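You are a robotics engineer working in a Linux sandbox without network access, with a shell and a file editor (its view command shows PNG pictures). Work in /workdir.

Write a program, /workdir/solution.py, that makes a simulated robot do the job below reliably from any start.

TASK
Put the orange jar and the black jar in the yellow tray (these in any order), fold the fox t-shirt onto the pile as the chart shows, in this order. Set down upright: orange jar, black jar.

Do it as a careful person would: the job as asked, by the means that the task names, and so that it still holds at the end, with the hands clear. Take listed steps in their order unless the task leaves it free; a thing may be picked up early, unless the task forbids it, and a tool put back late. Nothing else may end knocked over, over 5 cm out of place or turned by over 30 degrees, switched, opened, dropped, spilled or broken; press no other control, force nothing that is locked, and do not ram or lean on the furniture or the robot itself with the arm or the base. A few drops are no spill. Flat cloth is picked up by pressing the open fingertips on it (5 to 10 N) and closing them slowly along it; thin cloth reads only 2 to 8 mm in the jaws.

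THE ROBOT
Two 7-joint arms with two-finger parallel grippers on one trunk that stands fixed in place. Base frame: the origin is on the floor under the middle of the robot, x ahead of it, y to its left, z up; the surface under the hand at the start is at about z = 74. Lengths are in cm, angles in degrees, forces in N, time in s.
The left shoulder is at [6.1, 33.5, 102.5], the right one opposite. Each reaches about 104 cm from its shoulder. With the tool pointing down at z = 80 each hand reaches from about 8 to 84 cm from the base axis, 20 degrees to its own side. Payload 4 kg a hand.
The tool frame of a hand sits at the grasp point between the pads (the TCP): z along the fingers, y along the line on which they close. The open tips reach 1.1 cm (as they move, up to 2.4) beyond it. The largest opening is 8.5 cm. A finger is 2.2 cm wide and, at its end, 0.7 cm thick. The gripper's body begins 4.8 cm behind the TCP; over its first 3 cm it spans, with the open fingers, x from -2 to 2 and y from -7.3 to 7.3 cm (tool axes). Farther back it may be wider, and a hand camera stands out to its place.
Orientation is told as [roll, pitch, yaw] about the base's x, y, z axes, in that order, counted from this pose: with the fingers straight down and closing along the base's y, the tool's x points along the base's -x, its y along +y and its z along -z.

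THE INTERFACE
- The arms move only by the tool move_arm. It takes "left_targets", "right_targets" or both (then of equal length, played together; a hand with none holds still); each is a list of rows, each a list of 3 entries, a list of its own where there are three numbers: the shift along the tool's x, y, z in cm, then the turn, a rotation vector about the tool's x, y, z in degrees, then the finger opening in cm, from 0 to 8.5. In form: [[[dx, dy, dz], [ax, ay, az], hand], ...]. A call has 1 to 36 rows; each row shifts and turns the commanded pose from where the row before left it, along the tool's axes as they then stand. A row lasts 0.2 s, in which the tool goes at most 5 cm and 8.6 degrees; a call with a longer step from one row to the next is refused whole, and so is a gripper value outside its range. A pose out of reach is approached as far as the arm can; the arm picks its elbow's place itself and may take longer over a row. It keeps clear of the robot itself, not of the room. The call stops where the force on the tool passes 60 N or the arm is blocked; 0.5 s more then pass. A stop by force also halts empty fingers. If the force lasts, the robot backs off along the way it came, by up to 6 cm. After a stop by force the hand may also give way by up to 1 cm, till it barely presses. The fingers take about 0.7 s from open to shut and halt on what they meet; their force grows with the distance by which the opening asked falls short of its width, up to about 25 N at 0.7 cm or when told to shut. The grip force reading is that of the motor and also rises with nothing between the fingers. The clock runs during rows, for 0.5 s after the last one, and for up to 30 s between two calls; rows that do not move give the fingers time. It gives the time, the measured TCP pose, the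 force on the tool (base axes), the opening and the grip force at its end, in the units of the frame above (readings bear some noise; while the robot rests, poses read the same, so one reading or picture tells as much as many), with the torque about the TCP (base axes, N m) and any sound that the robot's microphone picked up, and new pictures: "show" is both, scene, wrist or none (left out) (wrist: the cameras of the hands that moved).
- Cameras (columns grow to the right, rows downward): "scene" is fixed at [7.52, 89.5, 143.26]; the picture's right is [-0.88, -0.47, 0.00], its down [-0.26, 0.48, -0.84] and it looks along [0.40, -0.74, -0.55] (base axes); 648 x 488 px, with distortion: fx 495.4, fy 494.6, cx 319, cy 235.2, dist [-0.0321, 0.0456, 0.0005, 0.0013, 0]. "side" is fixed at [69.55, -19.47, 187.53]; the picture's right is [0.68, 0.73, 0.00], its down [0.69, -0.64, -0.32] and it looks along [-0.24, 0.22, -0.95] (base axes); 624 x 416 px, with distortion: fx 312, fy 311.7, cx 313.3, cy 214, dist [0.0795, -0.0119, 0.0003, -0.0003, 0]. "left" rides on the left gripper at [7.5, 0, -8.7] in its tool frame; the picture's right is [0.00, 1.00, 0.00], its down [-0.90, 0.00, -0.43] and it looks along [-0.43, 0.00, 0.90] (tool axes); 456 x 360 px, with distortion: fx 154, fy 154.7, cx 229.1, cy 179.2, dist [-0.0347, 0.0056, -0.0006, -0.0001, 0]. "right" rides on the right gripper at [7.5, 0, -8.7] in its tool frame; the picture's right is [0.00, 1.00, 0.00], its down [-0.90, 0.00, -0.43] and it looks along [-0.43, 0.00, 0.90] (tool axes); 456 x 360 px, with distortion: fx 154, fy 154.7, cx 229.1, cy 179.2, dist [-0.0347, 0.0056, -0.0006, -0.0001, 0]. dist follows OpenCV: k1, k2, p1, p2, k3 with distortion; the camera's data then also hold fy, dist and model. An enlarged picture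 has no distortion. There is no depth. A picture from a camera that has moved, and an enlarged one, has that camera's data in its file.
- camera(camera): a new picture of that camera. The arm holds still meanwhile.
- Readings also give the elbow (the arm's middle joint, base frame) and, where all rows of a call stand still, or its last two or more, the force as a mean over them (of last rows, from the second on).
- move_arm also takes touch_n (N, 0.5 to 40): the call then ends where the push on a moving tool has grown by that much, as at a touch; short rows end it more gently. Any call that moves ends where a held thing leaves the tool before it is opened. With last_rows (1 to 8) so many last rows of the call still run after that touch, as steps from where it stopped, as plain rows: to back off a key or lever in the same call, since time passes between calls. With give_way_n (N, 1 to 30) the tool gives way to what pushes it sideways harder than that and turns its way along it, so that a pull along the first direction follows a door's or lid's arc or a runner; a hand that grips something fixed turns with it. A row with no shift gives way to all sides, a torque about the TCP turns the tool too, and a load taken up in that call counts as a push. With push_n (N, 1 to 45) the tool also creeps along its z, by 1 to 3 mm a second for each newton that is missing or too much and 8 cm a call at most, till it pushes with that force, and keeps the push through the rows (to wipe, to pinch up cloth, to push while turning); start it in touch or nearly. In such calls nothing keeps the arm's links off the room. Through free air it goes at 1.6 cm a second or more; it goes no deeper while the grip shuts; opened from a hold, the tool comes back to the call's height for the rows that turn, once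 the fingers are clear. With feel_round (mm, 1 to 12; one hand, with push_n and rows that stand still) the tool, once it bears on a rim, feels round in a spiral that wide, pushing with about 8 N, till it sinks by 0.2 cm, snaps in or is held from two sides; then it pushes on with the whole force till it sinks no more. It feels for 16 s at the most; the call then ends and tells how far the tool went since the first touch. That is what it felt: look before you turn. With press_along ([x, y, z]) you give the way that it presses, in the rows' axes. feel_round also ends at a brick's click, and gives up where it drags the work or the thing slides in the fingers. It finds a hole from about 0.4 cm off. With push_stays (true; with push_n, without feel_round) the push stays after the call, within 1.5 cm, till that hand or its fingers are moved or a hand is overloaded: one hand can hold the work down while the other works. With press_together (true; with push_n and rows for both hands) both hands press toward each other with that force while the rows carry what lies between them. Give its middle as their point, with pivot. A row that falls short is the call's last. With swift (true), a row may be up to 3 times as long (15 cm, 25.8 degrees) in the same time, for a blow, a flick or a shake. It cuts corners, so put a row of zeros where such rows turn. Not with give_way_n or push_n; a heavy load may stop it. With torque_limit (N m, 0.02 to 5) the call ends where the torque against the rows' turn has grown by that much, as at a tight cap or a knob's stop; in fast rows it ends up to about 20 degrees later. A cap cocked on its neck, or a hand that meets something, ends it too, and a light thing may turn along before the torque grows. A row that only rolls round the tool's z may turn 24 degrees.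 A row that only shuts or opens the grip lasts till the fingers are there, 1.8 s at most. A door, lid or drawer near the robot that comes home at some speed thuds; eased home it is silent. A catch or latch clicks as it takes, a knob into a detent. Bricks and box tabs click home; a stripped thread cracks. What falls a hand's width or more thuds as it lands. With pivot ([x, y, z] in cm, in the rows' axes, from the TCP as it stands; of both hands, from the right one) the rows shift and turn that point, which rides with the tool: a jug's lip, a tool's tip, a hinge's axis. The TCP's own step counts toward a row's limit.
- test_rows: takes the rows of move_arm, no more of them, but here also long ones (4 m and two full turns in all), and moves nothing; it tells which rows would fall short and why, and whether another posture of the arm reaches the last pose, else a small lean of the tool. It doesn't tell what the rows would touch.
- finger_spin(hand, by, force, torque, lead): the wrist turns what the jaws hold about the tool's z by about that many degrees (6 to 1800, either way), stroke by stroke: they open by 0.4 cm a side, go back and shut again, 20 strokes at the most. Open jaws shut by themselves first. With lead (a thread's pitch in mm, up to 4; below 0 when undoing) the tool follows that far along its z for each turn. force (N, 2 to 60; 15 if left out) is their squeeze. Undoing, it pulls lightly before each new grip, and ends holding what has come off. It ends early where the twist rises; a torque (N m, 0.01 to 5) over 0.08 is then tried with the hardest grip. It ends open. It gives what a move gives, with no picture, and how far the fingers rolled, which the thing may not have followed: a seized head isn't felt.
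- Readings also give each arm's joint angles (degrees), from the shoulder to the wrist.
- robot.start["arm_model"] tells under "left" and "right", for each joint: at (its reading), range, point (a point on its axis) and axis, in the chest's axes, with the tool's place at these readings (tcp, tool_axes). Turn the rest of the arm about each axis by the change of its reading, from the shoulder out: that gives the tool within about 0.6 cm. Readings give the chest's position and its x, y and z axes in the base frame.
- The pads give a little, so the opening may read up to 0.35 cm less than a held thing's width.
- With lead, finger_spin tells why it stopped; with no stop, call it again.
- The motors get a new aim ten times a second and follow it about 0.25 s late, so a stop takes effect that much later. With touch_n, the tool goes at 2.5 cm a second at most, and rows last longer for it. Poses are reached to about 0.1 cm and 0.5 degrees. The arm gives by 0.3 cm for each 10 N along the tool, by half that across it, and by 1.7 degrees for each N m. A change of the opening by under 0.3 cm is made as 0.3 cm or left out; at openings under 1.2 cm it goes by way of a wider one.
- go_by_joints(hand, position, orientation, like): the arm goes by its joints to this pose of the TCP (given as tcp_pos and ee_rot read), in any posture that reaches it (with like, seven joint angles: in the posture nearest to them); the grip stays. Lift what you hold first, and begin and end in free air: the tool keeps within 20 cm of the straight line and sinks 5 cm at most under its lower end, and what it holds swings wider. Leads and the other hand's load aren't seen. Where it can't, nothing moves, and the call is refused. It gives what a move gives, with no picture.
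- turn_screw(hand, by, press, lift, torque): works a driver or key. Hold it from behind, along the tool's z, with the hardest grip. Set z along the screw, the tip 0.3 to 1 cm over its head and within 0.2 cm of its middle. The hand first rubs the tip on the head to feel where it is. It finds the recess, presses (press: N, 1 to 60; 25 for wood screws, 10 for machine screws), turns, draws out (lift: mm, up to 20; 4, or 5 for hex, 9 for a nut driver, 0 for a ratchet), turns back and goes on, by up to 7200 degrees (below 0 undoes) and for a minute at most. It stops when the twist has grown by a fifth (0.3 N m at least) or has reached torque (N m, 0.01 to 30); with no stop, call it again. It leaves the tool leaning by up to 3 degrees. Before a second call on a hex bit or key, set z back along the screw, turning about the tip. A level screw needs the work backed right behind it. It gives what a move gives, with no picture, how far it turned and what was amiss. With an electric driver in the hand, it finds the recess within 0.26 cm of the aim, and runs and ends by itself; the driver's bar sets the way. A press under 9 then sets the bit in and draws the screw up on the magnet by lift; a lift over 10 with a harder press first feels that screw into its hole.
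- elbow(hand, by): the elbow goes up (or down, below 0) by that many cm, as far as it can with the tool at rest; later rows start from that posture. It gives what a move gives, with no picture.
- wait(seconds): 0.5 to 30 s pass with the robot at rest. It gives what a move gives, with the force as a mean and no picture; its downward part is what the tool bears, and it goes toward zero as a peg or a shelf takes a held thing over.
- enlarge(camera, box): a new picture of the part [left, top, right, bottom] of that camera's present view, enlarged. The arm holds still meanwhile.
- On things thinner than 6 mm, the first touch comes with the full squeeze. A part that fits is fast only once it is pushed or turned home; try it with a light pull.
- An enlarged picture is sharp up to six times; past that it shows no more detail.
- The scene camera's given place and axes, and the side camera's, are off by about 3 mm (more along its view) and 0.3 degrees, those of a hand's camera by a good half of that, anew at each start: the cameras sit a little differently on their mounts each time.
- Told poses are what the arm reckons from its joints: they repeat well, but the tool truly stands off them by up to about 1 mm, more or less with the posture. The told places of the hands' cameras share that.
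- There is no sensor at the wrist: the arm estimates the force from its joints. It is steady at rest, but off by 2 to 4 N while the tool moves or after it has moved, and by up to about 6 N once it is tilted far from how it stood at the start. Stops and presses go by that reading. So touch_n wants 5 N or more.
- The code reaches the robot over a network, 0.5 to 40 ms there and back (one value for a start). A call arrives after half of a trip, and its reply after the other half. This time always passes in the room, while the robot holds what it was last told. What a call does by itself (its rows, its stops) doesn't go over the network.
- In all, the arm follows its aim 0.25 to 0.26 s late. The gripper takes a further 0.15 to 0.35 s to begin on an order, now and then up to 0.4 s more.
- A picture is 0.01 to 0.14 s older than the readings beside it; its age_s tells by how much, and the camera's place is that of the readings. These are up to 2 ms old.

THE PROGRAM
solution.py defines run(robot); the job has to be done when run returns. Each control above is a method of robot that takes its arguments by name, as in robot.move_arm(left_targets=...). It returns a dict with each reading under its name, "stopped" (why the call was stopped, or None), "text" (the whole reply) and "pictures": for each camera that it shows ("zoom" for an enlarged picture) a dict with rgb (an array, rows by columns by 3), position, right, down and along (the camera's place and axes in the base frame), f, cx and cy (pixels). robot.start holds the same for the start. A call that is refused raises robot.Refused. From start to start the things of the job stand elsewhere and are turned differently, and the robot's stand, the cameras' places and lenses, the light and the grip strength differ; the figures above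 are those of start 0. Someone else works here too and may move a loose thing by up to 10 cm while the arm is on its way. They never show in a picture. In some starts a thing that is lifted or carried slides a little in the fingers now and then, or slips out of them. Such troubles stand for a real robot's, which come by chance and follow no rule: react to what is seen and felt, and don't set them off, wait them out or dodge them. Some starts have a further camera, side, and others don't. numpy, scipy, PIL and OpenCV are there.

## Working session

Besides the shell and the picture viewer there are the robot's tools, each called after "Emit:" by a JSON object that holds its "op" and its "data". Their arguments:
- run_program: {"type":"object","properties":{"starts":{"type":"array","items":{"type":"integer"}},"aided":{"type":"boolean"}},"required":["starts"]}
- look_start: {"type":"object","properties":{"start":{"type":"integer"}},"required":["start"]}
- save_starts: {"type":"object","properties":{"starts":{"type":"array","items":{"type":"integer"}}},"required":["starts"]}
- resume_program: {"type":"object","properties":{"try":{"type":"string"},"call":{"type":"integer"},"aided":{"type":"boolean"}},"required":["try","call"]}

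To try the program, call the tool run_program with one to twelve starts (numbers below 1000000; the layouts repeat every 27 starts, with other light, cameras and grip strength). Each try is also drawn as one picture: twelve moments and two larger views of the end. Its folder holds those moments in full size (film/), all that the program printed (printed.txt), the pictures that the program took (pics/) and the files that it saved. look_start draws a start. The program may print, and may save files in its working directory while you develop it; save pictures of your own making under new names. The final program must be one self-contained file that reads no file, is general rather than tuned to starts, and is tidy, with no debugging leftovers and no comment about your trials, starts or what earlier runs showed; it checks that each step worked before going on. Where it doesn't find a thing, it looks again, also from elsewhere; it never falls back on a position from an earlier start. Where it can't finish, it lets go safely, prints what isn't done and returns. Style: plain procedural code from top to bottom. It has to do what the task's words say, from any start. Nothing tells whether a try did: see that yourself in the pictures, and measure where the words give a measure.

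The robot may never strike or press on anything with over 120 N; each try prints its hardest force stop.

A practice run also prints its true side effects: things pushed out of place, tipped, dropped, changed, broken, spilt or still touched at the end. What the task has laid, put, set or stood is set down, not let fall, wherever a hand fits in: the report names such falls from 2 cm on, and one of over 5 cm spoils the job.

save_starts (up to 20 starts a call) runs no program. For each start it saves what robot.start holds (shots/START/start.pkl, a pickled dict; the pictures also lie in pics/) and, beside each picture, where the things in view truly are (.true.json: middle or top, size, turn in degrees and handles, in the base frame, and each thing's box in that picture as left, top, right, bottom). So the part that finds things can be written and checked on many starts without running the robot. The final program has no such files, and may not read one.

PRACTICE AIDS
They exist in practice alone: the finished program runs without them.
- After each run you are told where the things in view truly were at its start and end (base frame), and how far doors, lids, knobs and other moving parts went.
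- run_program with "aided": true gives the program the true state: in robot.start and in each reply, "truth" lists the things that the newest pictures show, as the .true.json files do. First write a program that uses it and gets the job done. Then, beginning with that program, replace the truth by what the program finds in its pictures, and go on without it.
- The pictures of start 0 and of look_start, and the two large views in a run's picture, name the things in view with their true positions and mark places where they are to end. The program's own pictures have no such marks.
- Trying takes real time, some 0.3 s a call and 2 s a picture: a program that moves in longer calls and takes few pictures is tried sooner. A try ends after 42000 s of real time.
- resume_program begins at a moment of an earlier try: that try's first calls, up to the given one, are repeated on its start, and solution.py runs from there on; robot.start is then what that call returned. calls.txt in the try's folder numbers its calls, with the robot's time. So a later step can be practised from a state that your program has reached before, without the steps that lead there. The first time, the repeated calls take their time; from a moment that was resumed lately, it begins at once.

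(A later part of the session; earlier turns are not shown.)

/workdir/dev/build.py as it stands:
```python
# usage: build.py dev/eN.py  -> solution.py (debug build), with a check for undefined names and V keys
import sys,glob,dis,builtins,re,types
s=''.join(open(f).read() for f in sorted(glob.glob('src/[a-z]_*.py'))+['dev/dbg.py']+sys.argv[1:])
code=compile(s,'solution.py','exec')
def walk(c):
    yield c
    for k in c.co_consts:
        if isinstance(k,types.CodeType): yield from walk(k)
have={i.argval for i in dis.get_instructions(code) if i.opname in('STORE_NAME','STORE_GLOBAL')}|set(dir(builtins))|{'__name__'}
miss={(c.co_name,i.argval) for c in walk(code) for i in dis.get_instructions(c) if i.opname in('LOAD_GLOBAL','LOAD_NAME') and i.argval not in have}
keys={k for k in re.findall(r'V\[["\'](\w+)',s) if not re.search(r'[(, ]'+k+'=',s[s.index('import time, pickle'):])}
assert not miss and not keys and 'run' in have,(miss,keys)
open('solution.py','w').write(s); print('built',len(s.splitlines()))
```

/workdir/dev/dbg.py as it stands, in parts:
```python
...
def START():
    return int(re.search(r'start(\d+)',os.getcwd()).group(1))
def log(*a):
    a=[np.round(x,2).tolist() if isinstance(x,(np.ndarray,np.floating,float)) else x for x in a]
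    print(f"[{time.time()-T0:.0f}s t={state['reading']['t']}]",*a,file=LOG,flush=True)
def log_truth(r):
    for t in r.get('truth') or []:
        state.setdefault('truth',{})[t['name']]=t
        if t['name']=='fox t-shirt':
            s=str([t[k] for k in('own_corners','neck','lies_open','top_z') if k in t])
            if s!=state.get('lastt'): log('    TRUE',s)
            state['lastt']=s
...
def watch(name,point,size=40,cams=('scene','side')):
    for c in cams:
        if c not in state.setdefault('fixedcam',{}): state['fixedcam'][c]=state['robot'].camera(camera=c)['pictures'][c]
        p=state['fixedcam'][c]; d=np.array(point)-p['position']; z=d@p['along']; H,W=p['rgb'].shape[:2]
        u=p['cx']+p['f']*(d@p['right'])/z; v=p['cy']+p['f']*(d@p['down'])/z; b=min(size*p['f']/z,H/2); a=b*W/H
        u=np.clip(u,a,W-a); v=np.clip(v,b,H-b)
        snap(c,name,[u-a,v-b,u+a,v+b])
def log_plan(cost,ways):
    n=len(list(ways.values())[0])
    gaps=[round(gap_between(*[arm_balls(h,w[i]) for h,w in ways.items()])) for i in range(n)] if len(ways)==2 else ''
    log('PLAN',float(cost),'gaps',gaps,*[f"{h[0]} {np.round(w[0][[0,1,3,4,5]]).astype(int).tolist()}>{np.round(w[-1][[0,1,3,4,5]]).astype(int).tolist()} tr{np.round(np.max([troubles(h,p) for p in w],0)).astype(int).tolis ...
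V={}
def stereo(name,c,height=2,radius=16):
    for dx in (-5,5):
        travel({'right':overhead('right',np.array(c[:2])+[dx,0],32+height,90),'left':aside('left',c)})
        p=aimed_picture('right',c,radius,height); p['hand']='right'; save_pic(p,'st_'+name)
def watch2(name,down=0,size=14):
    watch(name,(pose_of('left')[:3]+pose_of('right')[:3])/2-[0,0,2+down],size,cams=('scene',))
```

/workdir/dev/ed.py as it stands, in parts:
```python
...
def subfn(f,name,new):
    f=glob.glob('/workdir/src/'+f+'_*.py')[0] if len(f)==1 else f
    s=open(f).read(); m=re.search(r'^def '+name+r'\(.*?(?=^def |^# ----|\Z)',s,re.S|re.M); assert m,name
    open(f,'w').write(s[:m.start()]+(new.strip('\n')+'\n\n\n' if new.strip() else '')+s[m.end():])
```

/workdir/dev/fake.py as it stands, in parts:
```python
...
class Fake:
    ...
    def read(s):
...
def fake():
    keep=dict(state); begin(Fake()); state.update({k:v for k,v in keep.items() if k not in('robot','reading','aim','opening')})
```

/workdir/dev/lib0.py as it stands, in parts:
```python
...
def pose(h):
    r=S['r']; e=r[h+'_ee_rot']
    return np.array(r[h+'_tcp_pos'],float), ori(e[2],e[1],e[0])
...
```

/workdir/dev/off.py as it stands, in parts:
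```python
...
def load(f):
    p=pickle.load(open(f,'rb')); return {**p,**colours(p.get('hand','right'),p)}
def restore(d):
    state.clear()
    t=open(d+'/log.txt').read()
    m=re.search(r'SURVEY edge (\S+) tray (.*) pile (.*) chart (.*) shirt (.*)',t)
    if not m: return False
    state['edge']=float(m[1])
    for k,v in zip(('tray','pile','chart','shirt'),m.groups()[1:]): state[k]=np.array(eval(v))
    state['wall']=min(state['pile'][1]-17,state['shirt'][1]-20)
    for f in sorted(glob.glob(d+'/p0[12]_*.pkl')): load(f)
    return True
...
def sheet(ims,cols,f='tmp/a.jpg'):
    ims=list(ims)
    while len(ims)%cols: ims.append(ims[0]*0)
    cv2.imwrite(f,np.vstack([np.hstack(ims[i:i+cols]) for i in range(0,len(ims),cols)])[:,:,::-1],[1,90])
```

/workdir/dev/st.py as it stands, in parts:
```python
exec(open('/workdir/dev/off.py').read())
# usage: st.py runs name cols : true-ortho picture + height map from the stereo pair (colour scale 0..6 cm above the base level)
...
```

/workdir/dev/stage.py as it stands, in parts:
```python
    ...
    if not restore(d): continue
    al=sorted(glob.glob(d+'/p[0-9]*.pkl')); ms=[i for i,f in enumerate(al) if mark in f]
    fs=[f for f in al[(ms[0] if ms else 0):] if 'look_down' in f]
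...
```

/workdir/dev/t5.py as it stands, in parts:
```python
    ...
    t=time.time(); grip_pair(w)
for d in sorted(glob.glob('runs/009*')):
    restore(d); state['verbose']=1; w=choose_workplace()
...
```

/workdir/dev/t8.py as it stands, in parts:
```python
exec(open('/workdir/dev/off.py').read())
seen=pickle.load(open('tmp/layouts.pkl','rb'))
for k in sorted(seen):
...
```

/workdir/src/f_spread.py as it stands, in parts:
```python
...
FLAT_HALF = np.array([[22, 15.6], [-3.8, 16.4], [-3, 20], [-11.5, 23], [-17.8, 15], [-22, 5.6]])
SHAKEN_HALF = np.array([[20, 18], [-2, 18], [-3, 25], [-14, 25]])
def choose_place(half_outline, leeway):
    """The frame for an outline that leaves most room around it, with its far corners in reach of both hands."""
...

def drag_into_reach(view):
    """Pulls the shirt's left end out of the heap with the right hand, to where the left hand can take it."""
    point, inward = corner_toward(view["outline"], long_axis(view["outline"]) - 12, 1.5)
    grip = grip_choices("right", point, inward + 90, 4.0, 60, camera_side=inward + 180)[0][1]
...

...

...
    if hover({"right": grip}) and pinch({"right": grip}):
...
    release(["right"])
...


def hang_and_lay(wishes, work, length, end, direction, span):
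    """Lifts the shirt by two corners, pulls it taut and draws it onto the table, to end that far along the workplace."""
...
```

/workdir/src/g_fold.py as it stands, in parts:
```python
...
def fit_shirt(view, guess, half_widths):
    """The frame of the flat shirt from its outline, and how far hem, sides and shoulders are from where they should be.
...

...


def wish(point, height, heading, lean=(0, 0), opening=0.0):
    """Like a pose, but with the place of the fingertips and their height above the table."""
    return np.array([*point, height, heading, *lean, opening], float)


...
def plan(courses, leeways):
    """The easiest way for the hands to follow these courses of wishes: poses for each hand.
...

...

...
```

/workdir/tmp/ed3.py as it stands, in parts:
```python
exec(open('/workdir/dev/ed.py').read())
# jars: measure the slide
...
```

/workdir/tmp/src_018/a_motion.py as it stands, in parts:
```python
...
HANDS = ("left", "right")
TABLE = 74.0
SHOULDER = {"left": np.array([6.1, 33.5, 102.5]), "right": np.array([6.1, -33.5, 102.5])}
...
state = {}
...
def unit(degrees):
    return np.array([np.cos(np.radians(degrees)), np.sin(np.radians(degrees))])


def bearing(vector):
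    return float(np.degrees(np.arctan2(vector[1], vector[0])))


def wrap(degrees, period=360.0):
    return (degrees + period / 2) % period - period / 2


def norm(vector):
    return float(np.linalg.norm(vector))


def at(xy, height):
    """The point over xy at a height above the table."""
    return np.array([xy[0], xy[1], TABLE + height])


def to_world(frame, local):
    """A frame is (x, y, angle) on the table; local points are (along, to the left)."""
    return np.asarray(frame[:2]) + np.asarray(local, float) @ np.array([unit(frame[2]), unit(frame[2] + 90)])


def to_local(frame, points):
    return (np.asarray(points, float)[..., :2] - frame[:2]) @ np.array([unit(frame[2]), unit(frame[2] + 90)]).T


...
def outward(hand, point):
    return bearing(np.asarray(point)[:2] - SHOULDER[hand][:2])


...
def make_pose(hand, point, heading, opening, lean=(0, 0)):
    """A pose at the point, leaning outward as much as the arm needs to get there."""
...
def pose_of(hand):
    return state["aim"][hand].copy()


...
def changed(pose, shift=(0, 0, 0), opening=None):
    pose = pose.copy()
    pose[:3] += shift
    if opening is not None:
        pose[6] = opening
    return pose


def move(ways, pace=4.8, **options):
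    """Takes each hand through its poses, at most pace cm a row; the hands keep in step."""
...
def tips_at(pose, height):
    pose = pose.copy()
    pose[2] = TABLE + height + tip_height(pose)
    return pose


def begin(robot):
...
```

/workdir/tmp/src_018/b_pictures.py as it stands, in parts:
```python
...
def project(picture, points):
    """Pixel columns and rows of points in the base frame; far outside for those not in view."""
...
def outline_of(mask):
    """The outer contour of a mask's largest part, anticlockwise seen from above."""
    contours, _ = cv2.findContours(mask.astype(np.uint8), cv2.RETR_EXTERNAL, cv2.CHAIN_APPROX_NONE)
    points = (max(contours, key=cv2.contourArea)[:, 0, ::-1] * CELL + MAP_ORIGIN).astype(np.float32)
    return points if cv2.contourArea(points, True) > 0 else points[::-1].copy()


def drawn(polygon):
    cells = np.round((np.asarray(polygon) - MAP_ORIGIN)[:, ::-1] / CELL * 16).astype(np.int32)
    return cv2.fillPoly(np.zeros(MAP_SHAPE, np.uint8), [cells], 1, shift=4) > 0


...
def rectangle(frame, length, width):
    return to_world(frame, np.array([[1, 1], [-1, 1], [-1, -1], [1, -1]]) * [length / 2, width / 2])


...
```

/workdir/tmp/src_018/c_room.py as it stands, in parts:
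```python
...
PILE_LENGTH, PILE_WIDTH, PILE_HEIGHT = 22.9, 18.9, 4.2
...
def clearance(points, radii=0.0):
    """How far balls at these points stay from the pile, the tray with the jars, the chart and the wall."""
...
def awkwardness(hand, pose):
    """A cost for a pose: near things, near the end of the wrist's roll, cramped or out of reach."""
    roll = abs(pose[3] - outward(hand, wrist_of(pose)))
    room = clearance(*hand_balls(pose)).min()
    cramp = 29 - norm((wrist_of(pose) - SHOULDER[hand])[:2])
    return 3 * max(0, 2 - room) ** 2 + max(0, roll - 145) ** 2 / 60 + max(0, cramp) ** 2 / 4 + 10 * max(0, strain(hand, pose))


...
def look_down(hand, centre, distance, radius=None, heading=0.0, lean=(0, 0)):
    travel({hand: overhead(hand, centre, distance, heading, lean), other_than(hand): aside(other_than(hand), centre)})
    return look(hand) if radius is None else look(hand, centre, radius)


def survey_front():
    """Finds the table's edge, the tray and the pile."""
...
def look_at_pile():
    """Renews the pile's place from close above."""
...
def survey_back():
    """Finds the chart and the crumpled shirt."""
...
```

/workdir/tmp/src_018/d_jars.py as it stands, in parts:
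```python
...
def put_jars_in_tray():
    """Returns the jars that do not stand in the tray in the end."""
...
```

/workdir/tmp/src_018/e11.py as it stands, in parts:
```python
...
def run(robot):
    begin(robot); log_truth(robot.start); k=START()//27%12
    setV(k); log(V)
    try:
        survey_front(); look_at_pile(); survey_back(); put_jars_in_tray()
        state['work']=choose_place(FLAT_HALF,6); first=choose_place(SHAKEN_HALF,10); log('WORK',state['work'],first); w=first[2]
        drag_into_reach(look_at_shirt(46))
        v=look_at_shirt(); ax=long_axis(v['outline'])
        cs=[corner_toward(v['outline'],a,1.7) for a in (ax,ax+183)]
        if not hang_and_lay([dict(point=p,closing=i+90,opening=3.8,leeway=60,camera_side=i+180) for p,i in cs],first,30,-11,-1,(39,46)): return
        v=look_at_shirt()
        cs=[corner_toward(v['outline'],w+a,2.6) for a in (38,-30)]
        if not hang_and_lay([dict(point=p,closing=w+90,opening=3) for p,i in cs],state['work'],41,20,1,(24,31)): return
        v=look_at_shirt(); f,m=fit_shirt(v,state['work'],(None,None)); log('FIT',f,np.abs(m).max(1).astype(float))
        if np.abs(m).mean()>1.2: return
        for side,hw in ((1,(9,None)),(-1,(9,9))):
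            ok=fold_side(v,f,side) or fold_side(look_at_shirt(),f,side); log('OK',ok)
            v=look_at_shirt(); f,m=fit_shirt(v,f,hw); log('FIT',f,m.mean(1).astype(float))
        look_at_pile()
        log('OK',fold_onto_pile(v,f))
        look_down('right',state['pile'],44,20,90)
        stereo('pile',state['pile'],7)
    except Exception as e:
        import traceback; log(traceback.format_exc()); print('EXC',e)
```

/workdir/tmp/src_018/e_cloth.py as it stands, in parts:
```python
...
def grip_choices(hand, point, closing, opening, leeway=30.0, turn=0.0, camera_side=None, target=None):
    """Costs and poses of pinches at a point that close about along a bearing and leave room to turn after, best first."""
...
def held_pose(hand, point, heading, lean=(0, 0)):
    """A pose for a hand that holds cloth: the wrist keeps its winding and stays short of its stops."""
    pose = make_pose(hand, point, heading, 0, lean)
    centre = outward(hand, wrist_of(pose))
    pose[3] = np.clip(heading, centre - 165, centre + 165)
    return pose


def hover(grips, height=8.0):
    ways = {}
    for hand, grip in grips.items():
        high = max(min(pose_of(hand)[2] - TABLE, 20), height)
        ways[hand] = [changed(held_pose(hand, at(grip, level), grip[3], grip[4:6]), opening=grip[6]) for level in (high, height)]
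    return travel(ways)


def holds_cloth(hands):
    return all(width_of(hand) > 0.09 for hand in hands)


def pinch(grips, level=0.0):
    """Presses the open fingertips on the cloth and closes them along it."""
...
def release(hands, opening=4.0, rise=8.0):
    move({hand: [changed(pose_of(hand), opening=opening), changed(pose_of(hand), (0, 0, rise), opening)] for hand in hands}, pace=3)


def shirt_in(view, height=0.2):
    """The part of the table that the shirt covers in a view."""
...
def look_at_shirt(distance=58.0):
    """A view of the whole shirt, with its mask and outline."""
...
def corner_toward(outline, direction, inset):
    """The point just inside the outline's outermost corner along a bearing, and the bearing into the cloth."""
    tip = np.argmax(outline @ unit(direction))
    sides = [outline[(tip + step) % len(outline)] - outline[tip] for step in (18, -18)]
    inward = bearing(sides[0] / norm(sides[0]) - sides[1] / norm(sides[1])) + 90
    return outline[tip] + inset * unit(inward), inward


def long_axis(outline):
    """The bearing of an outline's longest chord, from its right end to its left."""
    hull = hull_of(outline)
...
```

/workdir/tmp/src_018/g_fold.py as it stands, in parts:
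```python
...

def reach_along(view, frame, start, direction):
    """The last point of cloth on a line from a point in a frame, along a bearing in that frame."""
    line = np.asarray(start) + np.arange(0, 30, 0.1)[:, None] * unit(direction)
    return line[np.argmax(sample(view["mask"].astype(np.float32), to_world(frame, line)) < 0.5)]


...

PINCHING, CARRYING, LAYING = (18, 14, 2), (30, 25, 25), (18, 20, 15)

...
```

```bash
cd /workdir && mkdir -p tmp/src_018 && cp src/*.py dev/e11.py tmp/src_018/ && cat > tmp/edit.py <<'E'
exec(open('dev/ed.py').read())
subfn('f','drag_into_reach','''
def drag_into_reach(view):
    """Pulls the shirt's left end out of the heap with the right hand, to where the left hand can take it."""
    point, inward = corner_toward(view["outline"], long_axis(view["outline"]) - 12, 1.5)
    grip = grip_choices("right", point, inward + 90, 4.0, 60, camera_side=inward + 180)[0][1]
    straight = outward("left", point) + 180

    def cost(pull):
        room = clearance([at(point + share * pull, 2) for share in (0.4, 0.7, 1)])
        return (np.sum(np.maximum(0, [6, 7, 8] - room) ** 2) + awkwardness("right", changed(grip, [*pull, 1]))
                + max(0, norm(point + pull - SHOULDER["left"][:2]) - 83) ** 2 / 20
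                + (wrap(bearing(pull) - straight) / 25) ** 2 + (norm(pull) - 20) ** 2 / 80)

    pull = min((far * unit(straight + turn) for far in range(16, 40, 2) for turn in range(-60, 41, 5)), key=cost)
    log("DRAG", point, pull, wrap(bearing(pull) - straight), cost(pull), clearance(at(point + pull, 2)))  #DBG
    if hover({"right": grip}) and pinch({"right": grip}):
        move({"right": [held_pose("right", at(point + share * pull, height), grip[3])
                        for share, height in ((0.15, 7), (0.85, 7), (1, 2.9))]}, pace=4)
    release(["right"])
    state["shirt"] = state["shirt"] + pull / 2
''')
s=open('src/g_fold.py').read()
s=s[:s.index('PINCHING, CARRYING, LAYING')]+'''PINCHING, CARRYING, LAYING = (14, 14, 2), (30, 25, 25), (14, 20, 15)


def pinch_edges(grips, inward):
    """Presses each hand's inner finger on the cloth and gathers the edge against it with the outer one."""
    press = V["press"]
    if not move({hand: [tips_at(grip, 3), tips_at(grip, 1.5), tips_at(grip, -press)] for hand, grip in grips.items()},
                pace=[4, 1.6, 0.9]):
        return False
    ways = {}
    for hand, grip in grips.items():
        closing = unit(grip[3] + 90) * np.sign(unit(grip[3] + 90) @ unit(inward))
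        ways[hand] = [tips_at(changed(grip, [*(closing * (grip[6] - opening) / 2), 0], opening), -press)
                      for opening in (*np.linspace(grip[6], 1.3, int(grip[6] + 0.5))[1:], 0, 0)]
    move(ways)
    log("pinched")  #DBG
    return holds_cloth(grips)


def slide_off(hands, way, slide, opening):
    """Opens the hands a little and moves them on along a bearing, which strokes the held edge flat."""
    move({hand: [changed(pose_of(hand), [*(far * unit(way)), up], opening)
                 for far, up in ((0, 0), (slide, 0), (slide + 1, 1.5), (slide + 1, 8))] for hand in hands}, pace=[1, 1.2, 2, 4])


def fold_side(view, frame, side):
    """Folds a side of the shirt in, with its sleeve."""
    inward = frame[2] - side * 90
    outline = to_local(frame, view["outline"]) * [1, side]
    hem = outline[np.argmax(outline @ [1, 0.7]), 0] - V["hemgrip"]
    sleeve = np.clip(outline[np.argmax(outline[:, 1] - 0.2 * np.abs(outline[:, 0] + 11)), 0], -12.5, -9)
    courses = []
    for along, line, lean in ((hem, V["hline"], V["lean"]), (sleeve, V["sline"], V["lean"] / 3)):
        across = np.mean([extent(outline, [along + step, 0], 90) for step in (-1, 0, 1)]) - V["bite"]
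        flap = across - line
        course = [wish(to_world(frame, [along, side * (across + 1.7)]), 0, inward + 90, unit(inward), 3.4)]
        for share, rise, tilt in ((0.6, 0.45, 0.2), (0, 0.8, 0.5), (-0.6, 0.5, 0.8), (V["short"] / flap - 1, 0, 1)):
            course.append(wish(to_world(frame, [along, side * (line + share * flap)]), max(V["low"] + (0.5 if flap > 10 else 0), rise * flap),
                               inward + 90, -tilt * lean * unit(inward)))
        courses.append(course)
    ways = plan(courses, [PINCHING] + [CARRYING] * 3 + [LAYING])
    grips = {hand: way[0] for hand, way in ways.items()}
    if not (hover(grips) and pinch_edges(grips, inward)):
        release(grips)
        return False
    done = move({hand: way[1:] for hand, way in ways.items()}, pace=2.5) and holds_cloth(ways)
    slide_off(HANDS, inward, V["bite"] + V["sslide"], V["slet"])
    return done


def fold_hem(view, frame):
    """Folds the hem up to the collar."""
    outline = to_local(frame, view["outline"])
    hem, shoulders = (np.array([extent(outline, [along, 0], 90), -extent(outline, [along, 0], -90)]) for along in (18.5, -15))
    half = max(np.ptp(hem) / 2 - 1.8, 5)
    collar = outline[:, 0].min() + V["hend"]
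    courses = {}
    for hand, side in zip(HANDS, (1, -1)):
        across = hem.mean() + side * half
        first = np.array([extent(outline, [0, across], 0) - V["hbite"], across])
        last = np.array([collar + V["hbite"], shoulders.mean() + side * (half + V["hwide"])])
        lean = 14 * unit(frame[2] - side * 90)
        courses[hand] = [wish(to_world(frame, first + [1.8, 0]), 0, frame[2] + 90, lean - 2 * unit(frame[2]), 3.6)]
        for share, rise in ((0.12, 0.38), (0.3, 0.72), (0.5, 0.92), (0.7, 0.76), (0.88, 0.42), (1, 0)):
            courses[hand].append(wish(to_world(frame, first + share * (last - first)),
                                      max(V["hlow"], rise * (first[0] - last[0]) / 2), frame[2] + 90, lean))
    ways = plan(courses, [PINCHING] + [STEADY] * 6)
    grips = {hand: way[0] for hand, way in ways.items()}
    if not (hover(grips) and pinch_edges(grips, frame[2] + 180)):
        release(grips)
        return False
    done = move({hand: way[1:] for hand, way in ways.items()}, pace=3.5) and holds_cloth(ways)
    slide_off(HANDS, frame[2] + 180, V["hbite"] + 0.8, 2.0)
    return done


def turning_courses(view, frame, leans):
    """The hands' wishes for lifting the packet by its fold and drawing it over the pile's far edge, other side up."""
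    pile = state["pile"]
    outline = to_local(frame, view["outline"])
    fold = extent(outline, [0, 0], 0)
    sides = np.array([extent(outline, [fold - 3, 0], 90), -extent(outline, [fold - 3, 0], -90)])
    half = max(np.ptp(sides) / 2 - V["inset"], 4.5)
    log("PACKET", fold, outline[:, 0].min(), sides)  #DBG
    courses = {}
    for hand, side in zip(HANDS, (1, -1)):
        across = sides.mean() + side * half
        along = extent(outline, [0, across], 0) - V["tbite"]
        inward = unit(frame[2] - side * 90)
        courses[hand] = [wish(to_world(frame, [along - back, across]), height, frame[2] + 90, (leans[hand] - toe) * inward, opening)
                         for back, height, toe, opening in ((0, 0, V["toe"], V["topen"]), (1, 5, V["toe"], 0), (6, PILE_HEIGHT + 25, 0, 0))]
        courses[hand] += [wish(to_world(pile, [ahead, side * (half + V["twide"])]), PILE_HEIGHT + height, frame[2] + 90 + wrap(pile[2] - frame[2]),
                               leans[hand] * unit(pile[2] - side * 90)) for ahead, height in V["path"]]
    return courses


def turn_onto_pile(view, frame):
    """Turns the packet over onto the pile. The hands keep their lean, or the hanging packet would twist."""
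    courses = turning_courses(view, frame, dict.fromkeys(HANDS, 16 + V["toe"]))
    trial = plan({hand: [course[0], course[4], course[-1]] for hand, course in courses.items()}, [PINCHING, STEADY, STEADY])
    leans = {hand: min(58, max(abs(pose[4:6] @ unit(pose[3])) + toe for pose, toe in zip(way, (V["toe"], 0, 0)))) for hand, way in trial.items()}
    ways = plan(turning_courses(view, frame, leans), [(8, 4, 2)] + [(8, 4, 20)] * (2 + len(V["path"])))
    grips = {hand: way[0] for hand, way in ways.items()}
    if not (hover(grips) and pinch(grips)):
        release(grips)
        return False
    log("pinched")  #DBG
    move({hand: way[1:5] for hand, way in ways.items()}, pace=[3, 4, 4.8, 3])
    watch2("mid", 12, 18)  #DBG
    move({hand: way[5:6] for hand, way in ways.items()}, pace=V["tpace"])
    watch2("touch", 12, 18)  #DBG
    done = move({hand: way[6:] for hand, way in ways.items()}, pace=V["tpace"]) and holds_cloth(ways)
    slide_off(HANDS, state["pile"][2] + 180, V["tslide"], V["let"])
    return done


'''
s=s.replace('PINCHING, CARRYING, LAYING = (14, 14, 2), (30, 25, 25), (14, 20, 15)','PINCHING, CARRYING, STEADY, LAYING = (14, 14, 2), (30, 25, 25), (10, 14, 20), (14, 20, 15)')
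open('src/g_fold.py','w').write(s)
subfn('g','reach_along','''
def extent(outline, start, direction):
    """How far an outline reaches from a point along a bearing."""
    local = to_local([*start, direction], outline)
    return float(local[np.argmax(local[:, 0] - 100 * np.maximum(0, np.abs(local[:, 1]) - 0.2)), 0])
''')
E
python3 tmp/edit.py
cat > dev/e13.py <<'E'
PB=[(17,25),(17,18.5),(7,18),(-2,11.5),(-7.5,5.3),(-9.6,2.2)]
PA=[(14,25),(14,20),(8,18.5),(-2,10.5),(-7.5,5),(-9.6,2.2)]
PC=[(19,25),(19,16.5),(11,13.5),(3,10),(-5,5),(-9.6,2.2)]
def setV(k):
    V.update(press=0.2,let=2.0,short=0.7,low=1.1,hemgrip=2.2,hline=[7.4,7.9][k%2],sline=[7.6,8.1][k%2],lean=15,bite=2.1,sslide=0.5,slet=1.8,hbite=2.0,hwide=0.2,hlow=1.8,hend=[0.3,0.3,2.3][k%3] if k>=6 else 0.3,
             inset=[2.4,2.4,4,4][k%4],toe=[0,12,12,0,12,0,0,12,0,12,12,0][k],path=[PB,PB,PB,PB,PC,PC,PC,PC,PB,PA,PA,PB][k],tpace=2.5,twide=0.1,tslide=3,tbite=1.3,topen=4)
def spread():
    state['work']=choose_place(FLAT_HALF,6); first=choose_place(SHAKEN_HALF,10); log('WORK',state['work'],first); w=first[2]
    drag_into_reach(look_at_shirt(46))
    v=look_at_shirt(); ax=long_axis(v['outline'])
    cs=[corner_toward(v['outline'],a,1.7) for a in (ax,ax+183)]
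    if not hang_and_lay([dict(point=p,closing=i+90,opening=3.8,leeway=60,camera_side=i+180) for p,i in cs],first,30,-11,-1,(39,46)): return
    v=look_at_shirt()
    cs=[corner_toward(v['outline'],w+a,2.6) for a in (38,-30)]
    return hang_and_lay([dict(point=p,closing=w+90,opening=3) for p,i in cs],state['work'],41,20,1,(24,31))
def run(robot):
    begin(robot); log_truth(robot.start); k=START()//27%12
    setV(k); log(V)
    try:
        survey_front(); look_at_pile(); survey_back(); put_jars_in_tray()
        if not spread(): return
        v=look_at_shirt(); f,m=fit_shirt(v,state['work'],(None,None)); log('FIT',f,np.abs(m).max(1).astype(float))
        if np.abs(m).mean()>1.2: return
        for side,hw in ((1,(8.5,None)),(-1,(8.5,8.5))):
            ok=fold_side(v,f,side) or fold_side(look_at_shirt(),f,side); log('OK',ok)
            v=look_at_shirt(); f,m=fit_shirt(v,f,hw); log('FIT',f,m.mean(1).astype(float))
        log('OK',fold_hem(v,f) or fold_hem(look_at_shirt(),f))
        look_at_pile(); state['shirt']=to_world(f,[-11,0])
        log('OK',turn_onto_pile(look_at_shirt(44),f))
        look_down('right',state['pile'],44,20,90)
        stereo('pile',state['pile'],7); watch('end',at(state['pile'],5),13,cams=('scene',))
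    except Exception as e:
        import traceback; log(traceback.format_exc()); print('EXC',e)
E
cat > dev/t6.py <<'E'
exec(open('/workdir/dev/off.py').read()); s=open('dev/dbg.py').read(); exec(s[s.index('def log_plan'):]); exec(open('dev/fake.py').read()); exec(open(sys.argv[1]).read())
seen={}
for d in sorted(glob.glob('runs/0*')):
    if os.path.exists(d+'/log.txt') and 'SURVEY edge' in open(d+'/log.txt').read(): seen[int(d.split('start')[1])%27]=d
pickle.dump(seen,open('tmp/layouts.pkl','wb'))
for st in eval(sys.argv[2]):
    if st%27 not in seen: print(st,'no layout'); continue
    restore(seen[st%27]); state['verbose']=1; f=state['work']=choose_place(FLAT_HALF,6); O=np.vstack([FLAT_HALF,FLAT_HALF[::-1]*[1,-1]]); fake(); setV(st//27%12); print('=',st%27)
    v={'mask':drawn(to_world(f,O))}; v['outline']=outline_of(v['mask']); what=sys.argv[3]
    if 's' in what: fold_side(v,f,1), fold_side(v,f,-1)
    v['mask']&=drawn(rectangle(f,44,17.5)); v['outline']=outline_of(v['mask'])
    if 'h' in what: fold_hem(v,f)
    v['mask']&=drawn(rectangle([*to_world(f,[-11,0]),f[2]],22,18.2)); v['outline']=outline_of(v['mask'])
    if 't' in what: turn_onto_pile(v,f)
E
python3 dev/build.py dev/e13.py && python3 dev/t6.py dev/e13.py "[1944]" sht && python3 dev/t6.py dev/e13.py "[1971+7,1998+20,1998+8,1998+24]" t | grep -v PACKET
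cat > dev/t9.py <<'E'
exec(open('/workdir/dev/off.py').read()); exec(open('dev/fake.py').read())
done=set()
for d in sorted(glob.glob('runs/01[3-8]*')+glob.glob('runs/009*'))[::-1]:
    k=int(d.split('start')[1])%27
    if k in done or not restore(d): continue
    al=sorted(glob.glob(d+'/p[0-9]*.pkl')); ms=[i for i,f in enumerate(al) if 'hang' in f]
    if not ms: continue
    t=open(d+'/log.txt').read(); m=re.search(r'pic (p\d+_look_down)',t[t.rindex('JARS'):] if 'JARS' in t else t[t.index('SURVEY'):])
    v=load(d+'/'+m[1]+'.pkl'); v['mask']=shirt_in(v); v['outline']=outline_of(v['mask']).astype(float); fake(); state['verbose']=1; done.add(k); print(k,end=' '); drag_into_reach(v)
E
python3 dev/t9.py | sort -n
```

```text
built 1358
= 0
PLAN 0.76 gaps [10, 8, 6, 6, 6] r [66,9,0,11,-1]>[66,-6,0,3,17] tr[0,0,0,0] l [35,15,0,0,-1]>[35,-12,0,1,1] tr[0,0,0,0]
pinched
PLAN 4.99 gaps [6, 8, 7, 6, 6] l [65,-22,-3,26,-1]>[66,-8,0,4,-16] tr[0,0,0,0] r [35,-29,3,1,0]>[35,-2,1,1,-4] tr[1,0,0,0]
  turns -1.01 [['right'], ['left']]
pinched
PLAN 9.84 gaps [6, 6, 6, 6, 6, 6, 6] l [68,0,64,6,0]>[27,1,89,1,-16] tr[1,0,0,0] r [68,-15,-102,1,26]>[27,-15,-90,-10,15] tr[1,0,0,0]
  turns 2.13 [('left', 'right')]
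pinched
PACKET -0.0 -22.0 [8.67, -8.73]
PLAN 11.22 gaps [6, 5, 6] l [45,0,90,0,-24]>[30,-37,78,6,-39] tr[0,0,0,0] r [45,-14,90,0,25]>[29,-52,76,-7,7] tr[1,0,0,0]
PACKET -0.0 -22.0 [8.67, -8.73]
PLAN 31.6 gaps [10, 10, 10, 6, 6, 7, 7, 7, 7] l [45,1,90,0,-44]>[31,-37,81,-4,-43] tr[0,0,0,0] r [45,-14,90,0,25]>[28,-52,64,10,8] tr[1,0,1,0]
pinched
= 7
PLAN 8.48 gaps [6, 6, 6] l [46,22,-99,-5,-29]>[28,-42,-70,19,-44] tr[0,0,0,0] r [44,8,81,5,29]>[35,-55,119,-26,-7] tr[0,0,0,0]
PLAN 46.25 gaps [7, 7, 12, 8, 9, 9, 6, 6, 6] l [46,23,-99,-6,-35]>[29,-42,-67,7,-49] tr[0,0,0,0] r [44,8,81,5,29]>[36,-55,129,-59,-6] tr[1,0,0,0]
pinched
= 20
PLAN 115.38 gaps [6, 6, 7] l [46,-6,90,0,-30]>[33,-52,73,19,-58] tr[0,0,0,9] r [46,-18,90,0,31]>[31,-63,79,-1,7] tr[1,0,0,0]
PLAN 226.05 gaps [8, 8, 9, 8, 8, 8, 8, 8, 8] l [46,-6,90,0,-46]>[34,-52,75,-7,-58] tr[0,0,0,9] r [46,-18,90,0,31]>[29,-64,58,47,13] tr[2,0,0,0]
pinched
= 8
PLAN 2.72 gaps [6, 8, 8] l [51,27,90,0,-25]>[38,-11,81,-6,-33] tr[0,0,0,0] r [51,15,-90,0,25]>[36,-23,-100,2,26] tr[0,0,0,0]
PLAN 6.68 gaps [6, 6, 8, 8, 8, 8, 8, 8, 8] l [51,27,90,0,-25]>[38,-10,80,-6,-37] tr[0,0,0,0] r [51,15,-90,0,25]>[36,-23,-102,3,33] tr[0,0,0,0]
pinched
= 24
PLAN 3.43 gaps [6, 8, 6] l [41,-1,-98,-4,-31]>[26,-40,-64,11,-35] tr[0,0,0,0] r [39,-13,-98,4,30]>[32,-51,-64,-22,16] tr[0,0,0,0]
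PLAN 4.53 gaps [6, 6, 8, 9, 9, 9, 6, 6, 6] l [41,-1,-98,-4,-31]>[26,-40,-64,11,-43] tr[0,0,0,0] r [39,-13,-98,4,30]>[32,-51,-60,-48,18] tr[0,0,0,0]
pinched
0 DRAG [69.0, -26.89] [-14.43, 13.85] 0.0 0.0 18.75
1 DRAG [59.97, -31.74] [-12.73, 15.42] 0.0 0.0 19.52
2 DRAG [66.34, -41.8] [-3.31, 21.75] -30.0 1.54 7.78
3 DRAG [65.51, -32.92] [-13.33, 14.91] 0.0 0.0 10.23
4 DRAG [64.31, -58.12] [-12.87, 20.26] 0.0 0.32 19.41
5 DRAG [68.47, -23.02] [-14.82, 13.43] 0.0 0.0 18.04
6 DRAG [70.8, -5.29] [-17.15, 10.28] 0.0 0.0 17.8
7 DRAG [65.84, -21.68] [-14.69, 13.57] 0.0 0.02 15.78
8 DRAG [70.6, -19.29] [-10.41, 21.62] -25.0 1.24 12.39
9 DRAG [60.05, -57.95] [-11.18, 18.95] 0.0 0.12 21.67
10 DRAG [67.38, -25.45] [-14.41, 13.87] 0.0 0.0 9.37
11 DRAG [67.17, -28.94] [-9.07, 20.04] -20.0 0.76 11.73
12 DRAG [71.03, -29.29] [-13.11, 15.1] -5.0 0.04 10.75
13 DRAG [65.45, -22.83] [-14.51, 13.77] 0.0 0.0 18.37
14 DRAG [64.29, -14.53] [-8.39, 22.49] -30.0 1.64 12.2
15 DRAG [59.4, -38.67] [-0.51, 19.99] -35.0 2.23 7.88
16 DRAG [66.67, -27.22] [-14.12, 14.16] 0.0 0.0 16.38
17 DRAG [68.49, -38.83] [-3.74, 19.65] -30.0 1.44 8.77
19 DRAG [71.72, -38.8] [-13.44, 14.81] 0.0 0.0 15.91
20 DRAG [66.78, -46.25] [-12.11, 15.92] 0.0 0.0 18.66
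21 DRAG [65.17, -41.99] [-7.83, 18.4] -15.0 0.36 8.74
22 DRAG [64.97, -18.14] [-15.04, 13.19] 0.0 0.0 22.53
23 DRAG [64.53, -30.26] [-13.51, 14.75] 0.0 0.0 18.5
24 DRAG [57.64, -40.64] [-6.78, 18.82] -15.0 0.36 8.61
25 DRAG [67.64, -22.24] [-14.82, 13.43] 0.0 0.0 14.01
26 DRAG [63.47, -48.82] [-11.44, 16.41] 0.0 0.0 21.68
```

```bash
cd /workdir && cat > tmp/edit.py <<'E'
exec(open('dev/ed.py').read())
subfn('g','turning_courses','''
def turning_courses(view, frame):
    """The hands' wishes for lifting the packet by its fold and drawing it over the pile's far edge, other side up.

    The hands lean from the start as they must at the pile, or the hanging packet would twist.
    """
    pile = state["pile"]
    outline = to_local(frame, view["outline"])
    fold = extent(outline, [0, 0], 0)
    sides = np.array([extent(outline, [fold - 3, 0], 90), -extent(outline, [fold - 3, 0], -90)])
    half = max(np.ptp(sides) / 2 - V["inset"], 4.5)
    apart = 44 - 3.1 * half + V["toe"]
    farthest = make_pose("left", at(to_world(pile, [V["path"][1][0], half]), PILE_HEIGHT + V["path"][1][1]), 0, 0)
    leans = {"left": np.clip(farthest[4:6] @ unit(pile[2] - 90), apart, 58)}
    leans["right"] = max(2 * apart - leans["left"], 8)
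    log("PACKET", fold, outline[:, 0].min(), sides, *leans.values())  #DBG
    courses = {}
    for hand, side in zip(HANDS, (1, -1)):
        across = sides.mean() + side * half
        along = extent(outline, [0, across], 0) - V["tbite"]
        inward = unit(frame[2] - side * 90)
        courses[hand] = [wish(to_world(frame, [along - back, across]), height, frame[2] + 90, (leans[hand] - toe) * inward, opening)
                         for back, height, toe, opening in ((0, 0, V["toe"], V["topen"]), (1, 5, V["toe"], 0), (6, PILE_HEIGHT + 25, 0, 0))]
        courses[hand] += [wish(to_world(pile, [ahead, side * (half + V["twide"])]), PILE_HEIGHT + height, frame[2] + 90 + wrap(pile[2] - frame[2]),
                               leans[hand] * unit(pile[2] - side * 90)) for ahead, height in V["path"]]
    return courses
''')
s=open('src/g_fold.py').read()
a=s.index('    """Turns the packet over onto the pile.'); b=s.index('    grips =',a)
s=s[:a]+'''    """Turns the packet over onto the pile."""
    ways = plan(turning_courses(view, frame), [(8, 5, 2)] + [(8, 5, 14)] * (2 + len(V["path"])))
'''+s[b:]
open('src/g_fold.py','w').write(s)
E
python3 tmp/edit.py; python3 dev/build.py dev/e13.py; python3 - <<'E'
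L=[2,15,10,3,13,25,5,7,11,8,24,0]
print([27*(72+k)+l for k,l in enumerate(L)])
E
python3 dev/t6.py dev/e13.py "[27*(72+k)+l for k,l in enumerate([2,15,10,3,13,25,5,7,11,8,24,0])]" t | grep -v pinched | tr '\n' ' ' | sed 's/= /\n/g; s/PACKET[^]]*]//g'
```

```text
built 1362
[1946, 1986, 2008, 2028, 2065, 2104, 2111, 2140, 2171, 2195, 2238, 2241]

2  24.15 24.15 PLAN 2.67 gaps [6, 6, 6, 8, 7, 7, 6, 6, 6] l [46,10,-91,0,-24]>[34,-27,-91,1,-25] tr[0,0,0,0] r [46,-4,-91,0,24]>[34,-42,-91,0,24] tr[0,0,0,0] 
15  36.47 36.47 PLAN 3.36 gaps [6, 6, 11, 11, 11, 11, 11, 11, 11] l [46,13,-90,0,-25]>[30,-26,-89,2,-37] tr[0,0,0,0] r [46,-1,-90,0,25]>[30,-41,-89,1,31] tr[0,0,0,0] 
10  41.4 41.4 PLAN 38.78 gaps [8, 8, 8, 8, 8, 8, 8, 8, 8] l [46,21,88,-1,-29]>[30,-24,87,-2,-41] tr[0,0,0,0] r [45,9,-92,1,29]>[29,-36,-100,-4,20] tr[1,0,0,0] 
3  29.06 29.06 PLAN 16.16 gaps [8, 8, 8, 6, 6, 6, 6, 6, 6] l [46,4,93,2,-29]>[30,-31,84,-4,-31] tr[0,0,0,0] r [46,-7,-87,-2,29]>[29,-43,-99,2,18] tr[0,0,0,0] 
13  36.47 36.47 PLAN 85.7 gaps [6, 6, 11, 5, 6, 6, 6, 6, 6] l [45,8,90,0,-25]>[31,-29,86,-2,-39] tr[0,0,0,0] r [45,-6,90,0,25]>[30,-43,66,-1,6] tr[2,0,1,0] 
25  24.36 24.36 PLAN 16.52 gaps [5, 6, 6, 5, 6, 6, 6, 6, 5] l [46,22,-94,-2,-29]>[30,-35,-64,12,-29] tr[0,0,0,0] r [45,7,86,2,29]>[38,-47,127,-43,-8] tr[1,0,0,0] 
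5  29.11 29.11 PLAN 58.19 gaps [6, 6, 6, 5, 6, 6, 6, 6, 6] l [46,15,89,-1,-31]>[34,-31,68,13,-40] tr[0,0,0,0] r [46,3,89,1,31]>[31,-43,59,3,12] tr[2,0,1,0] 
7  41.34 41.34 PLAN 36.61 gaps [6, 6, 8, 7, 8, 8, 8, 6, 6] l [46,21,-99,-5,-31]>[29,-43,-68,9,-42] tr[0,0,0,0] r [44,9,-99,5,30]>[35,-54,-45,-45,-7] tr[1,0,0,0] 
11  24.46 24.46 PLAN 13.72 gaps [6, 6, 6, 6, 6, 6, 6, 6, 6] l [50,11,91,0,-25]>[36,-28,89,3,-27] tr[0,0,0,0] r [51,-3,91,0,25]>[40,-42,107,-31,8] tr[0,0,0,0] 
8  36.16 36.16 PLAN 8.15 gaps [6, 6, 11, 10, 10, 10, 10, 10, 10] l [51,28,90,0,-24]>[38,-9,80,-6,-36] tr[0,0,0,0] r [51,13,90,0,24]>[36,-24,78,2,30] tr[0,0,0,0] 
24  41.13 41.13 PLAN 6.71 gaps [6, 6, 8, 9, 9, 9, 6, 6, 6] l [41,-1,-98,-4,-30]>[26,-40,-64,13,-40] tr[0,0,0,0] r [39,-13,-98,4,30]>[32,-51,-59,-39,17] tr[0,0,0,0] 
0  37.28 21.58 PLAN 34.18 gaps [6, 6, 6, 5, 6, 6, 6, 6, 6] l [45,-1,90,0,-39]>[30,-39,74,15,-48] tr[0,0,0,0] r [45,-13,90,0,23]>[29,-50,71,8,10] tr[2,0,0,0] 
```

```bash
cd /workdir && cat src/b_pictures.py && cat > dev/t10.py <<'E'
exec(open('/workdir/dev/off.py').read())
seen=pickle.load(open('tmp/layouts.pkl','rb')); ims=[]
for k in sorted(seen):
    d=seen[k]; restore(d); f=sorted(glob.glob(d+'/p*survey_back.pkl'))
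    if not f: continue
    v=load(f[-1]); g=np.indices((200,320))*0.25; P=np.dstack([state['edge']+55-g[0],state['pile'][1]+10-g[1],g[0]*0+TABLE])
    im=cv2.remap(v['rgb'],project(v,P).astype(np.float32),None,cv2.INTER_CUBIC); im=np.clip(im*(200/np.percentile(im,90)),0,255).astype(np.uint8)
    x=int((state['pile'][1]+10-state['wall'])*4); cv2.line(im,(x,0),(x,30),(255,0,0),1)
    for t in range(20,70,10): cv2.putText(im,'|%d'%t,((t+10)*4-2,195),0,0.35,(0,0,255),1)
    cv2.putText(im,str(k),(3,14),0,0.5,(255,0,0),1); ims.append(im)
sheet(ims,6)
E
python3 dev/t10.py
```

```text
# ---------------------------------------------------------------- pictures
# Pictures are redrawn as maps of a level plane: rows run along x, columns along y.

CELL = 0.2
MAP_ORIGIN = np.array([12.0, -105.0])
MAP_SHAPE = (500, 1000)
MAP_XY = np.stack(np.indices(MAP_SHAPE), -1).astype(np.float32) * CELL + MAP_ORIGIN.astype(np.float32)


def take_picture(camera, box=None):
    if box is None:
        reply = state["robot"].camera(camera=camera)
    else:
        reply = state["robot"].enlarge(camera=camera, box=[int(round(edge)) for edge in box])
    log_truth(reply)  #DBG
    return reply["pictures"][camera if box is None else "zoom"]


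def project(picture, points):
    """Pixel columns and rows of points in the base frame; far outside for those not in view."""
    axes = np.array([picture["right"], picture["down"], picture["along"]], np.float32)
    local = (np.asarray(points, np.float32) - np.asarray(picture["position"], np.float32)) @ axes.T
    depth = np.maximum(local[..., 2], 1e-3)
    x, y = np.clip(local[..., 0] / depth, -3, 3), np.clip(local[..., 1] / depth, -3, 3)
    if picture.get("dist") is not None:
        k1, k2, p1, p2, k3 = (float(k) for k in picture["dist"])
        r2 = x * x + y * y
        gain = np.where(r2 < 5, 1 + r2 * (k1 + r2 * (k2 + r2 * k3)), 1)
        x, y = x * gain + 2 * p1 * x * y + p2 * (r2 + 2 * x * x), y * gain + p1 * (r2 + 2 * y * y) + 2 * p2 * x * y
    return np.stack([picture["cx"] + picture["f"] * x, picture["cy"] + picture.get("fy", picture["f"]) * y], -1)


def to_map(picture, height, layer=None):
    """The picture, or a layer made from it, drawn onto the plane at that height above the table."""
    points = np.dstack([MAP_XY, np.full(MAP_SHAPE, TABLE + height, np.float32)])
    pixels = project(picture, points).astype(np.float32)
    return cv2.remap(picture["rgb"] if layer is None else layer.astype(np.float32), pixels, None, cv2.INTER_LINEAR)


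def aimed_picture(hand, centre, radius, height=0.0):
    """An enlarged picture of a patch of the table, from the part of the view that the fingers leave free."""
    whole = take_picture(hand)
    rows, columns = whole["rgb"].shape[:2]
    ring = project(whole, [at(np.asarray(centre)[:2] + radius * unit(angle), height) for angle in range(0, 360, 30)])
    free = free_rows(whole)
    low, high = np.maximum(ring.min(0), 0), np.minimum(ring.max(0), [columns, free])
    tall = np.clip(max(high[1] - low[1], (high[0] - low[0]) * rows / columns), rows / 6, free)
    half = np.array([tall * columns / rows, tall]) / 2
    middle = np.clip((low + high) / 2, half, [columns, free] - half)
    return take_picture(hand, [*(middle - half), *(middle + half)])


def free_rows(picture):
    """The rows of a hand's picture that lie above its fingers."""
    return int(picture["cy"] + 0.07 * picture["f"])


def colours(hand, picture):
    """Layers that tell how teal, orange, yellow, dark or table-like each pixel is: positive means yes."""
    rgb = cv2.GaussianBlur(picture["rgb"].astype(np.float32), (0, 0), 0.7)
    seen = np.zeros(rgb.shape[:2], bool)
    seen[1:max(free_rows(picture), 2), 1:-1] = True
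    seen[-1] = False
    samples = rgb[seen][::7]
    if hand not in state.setdefault("cast", {}):
        bright = samples[samples.min(1) >= np.median(samples.min(1))]
        state["cast"][hand] = np.median(bright / bright.mean(1, keepdims=True), 0)
    samples = samples / state["cast"][hand]
    plain = samples[(np.ptp(samples, axis=1) < 0.12 * samples.max(1)) & (samples.min(1) > 50)]
    rgb /= np.median(plain, 0) * state["cast"][hand] if len(plain) > 200 else 150 * state["cast"][hand]
    red, green, blue = rgb.transpose(2, 0, 1)
    top = rgb.max(2) + 0.08
    layers = {
        "teal": (np.minimum(green, 1.1 * blue) - red) / top - 0.18,
        "warm": (red - blue) / top - 0.42,
        "orange": np.minimum((red - blue) / top - 0.36, (red - green) / top - 0.26),
        "yellow": np.minimum((green - blue) / top - 0.28, 0.27 - (red - green) / top),
        "dark": np.log(0.8 / (top + 2 * np.maximum(red - blue, 0))),
        "table": np.minimum(rgb.min(2) - 0.5, 0.14 - np.ptp(rgb, axis=2) / top),
        "light": rgb.mean(2),
        "seen": np.ones_like(top),
    }
    return {"whole": layers, **{name: layer * seen for name, layer in layers.items()}}


def look(hand, centre=None, radius=None, height=0.0):
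    """A view: a new picture of a hand's camera with its colour layers."""
    picture = take_picture(hand) if centre is None else aimed_picture(hand, centre, radius, height)
    picture["hand"] = hand; save_pic(picture, sys._getframe(1).f_code.co_name)  #DBG
    return {**picture, **colours(hand, picture)}


def mask_of(view, colour, height=0.0):
    return to_map(view, height, view[colour]) > 0


def disc(radius):
    size = 2 * int(round(radius / CELL)) + 1
    return cv2.getStructuringElement(cv2.MORPH_ELLIPSE, (size, size))


def grown(mask, radius):
    """The mask widened by a radius in cm, or narrowed if that is negative."""
    return (cv2.dilate if radius > 0 else cv2.erode)(mask.astype(np.uint8), disc(abs(radius))) > 0


def blobs(mask, least):
    """The connected parts of a mask with at least that many square cm, the largest first."""
    _, labels, stats, _ = cv2.connectedComponentsWithStats(mask.astype(np.uint8))
    areas = stats[1:, cv2.CC_STAT_AREA] * CELL ** 2
    return [labels == i + 1 for i in np.argsort(-areas)[:8] if areas[i] >= least]


def area_of(mask):
    return np.count_nonzero(mask) * CELL ** 2


def outline_of(mask):
    """The outer contour of a mask's largest part, anticlockwise seen from above."""
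    contours, _ = cv2.findContours(mask.astype(np.uint8), cv2.RETR_EXTERNAL, cv2.CHAIN_APPROX_NONE)
    points = (max(contours, key=cv2.contourArea)[:, 0, ::-1] * CELL + MAP_ORIGIN).astype(np.float32)
    return points if cv2.contourArea(points, True) > 0 else points[::-1].copy()


def drawn(polygon):
    cells = np.round((np.asarray(polygon) - MAP_ORIGIN)[:, ::-1] / CELL * 16).astype(np.int32)
    return cv2.fillPoly(np.zeros(MAP_SHAPE, np.uint8), [cells], 1, shift=4) > 0


def distances_to(mask):
    """A map of the distance to a mask's border, negative inside it."""
    inside = mask.astype(np.uint8)
    return (cv2.distanceTransform(1 - inside, cv2.DIST_L2, 5) - cv2.distanceTransform(inside, cv2.DIST_L2, 5)) * CELL


def hull_of(points):
    return cv2.convexHull(np.ascontiguousarray(points, np.float32))[:, 0]


def evenly_round(polygon, count):
    closed = np.vstack([polygon, polygon[:1]])
    way = np.append(0, np.cumsum(np.linalg.norm(np.diff(closed, axis=0), axis=1)))
    return np.column_stack([np.interp(np.arange(count) * way[-1] / count, way, part) for part in closed.T])


def sample(layer, points):
    cells = (np.asarray(points) - MAP_ORIGIN) / CELL
    return ndimage.map_coordinates(layer, [cells[..., 0], cells[..., 1]], order=1, mode="nearest")


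def box_around(points):
    """The frame, length and width of the smallest rectangle around the points."""
    centre, size, angle = cv2.minAreaRect(np.ascontiguousarray(points, np.float32))
    return np.array([*centre, angle + (90 if size[1] > size[0] else 0)]), max(size), min(size)


def rectangle(frame, length, width):
    return to_world(frame, np.array([[1, 1], [-1, 1], [-1, -1], [1, -1]]) * [length / 2, width / 2])


def hidden_by(view, footprint, height):
    """The part of the table that a block on this footprint covers in a view."""
    eye = np.asarray(view["position"])
    top = eye[:2] + (footprint - eye[:2]) * (eye[2] - TABLE) / (eye[2] - TABLE - height)
    return drawn(hull_of(np.vstack([footprint, top])))
```

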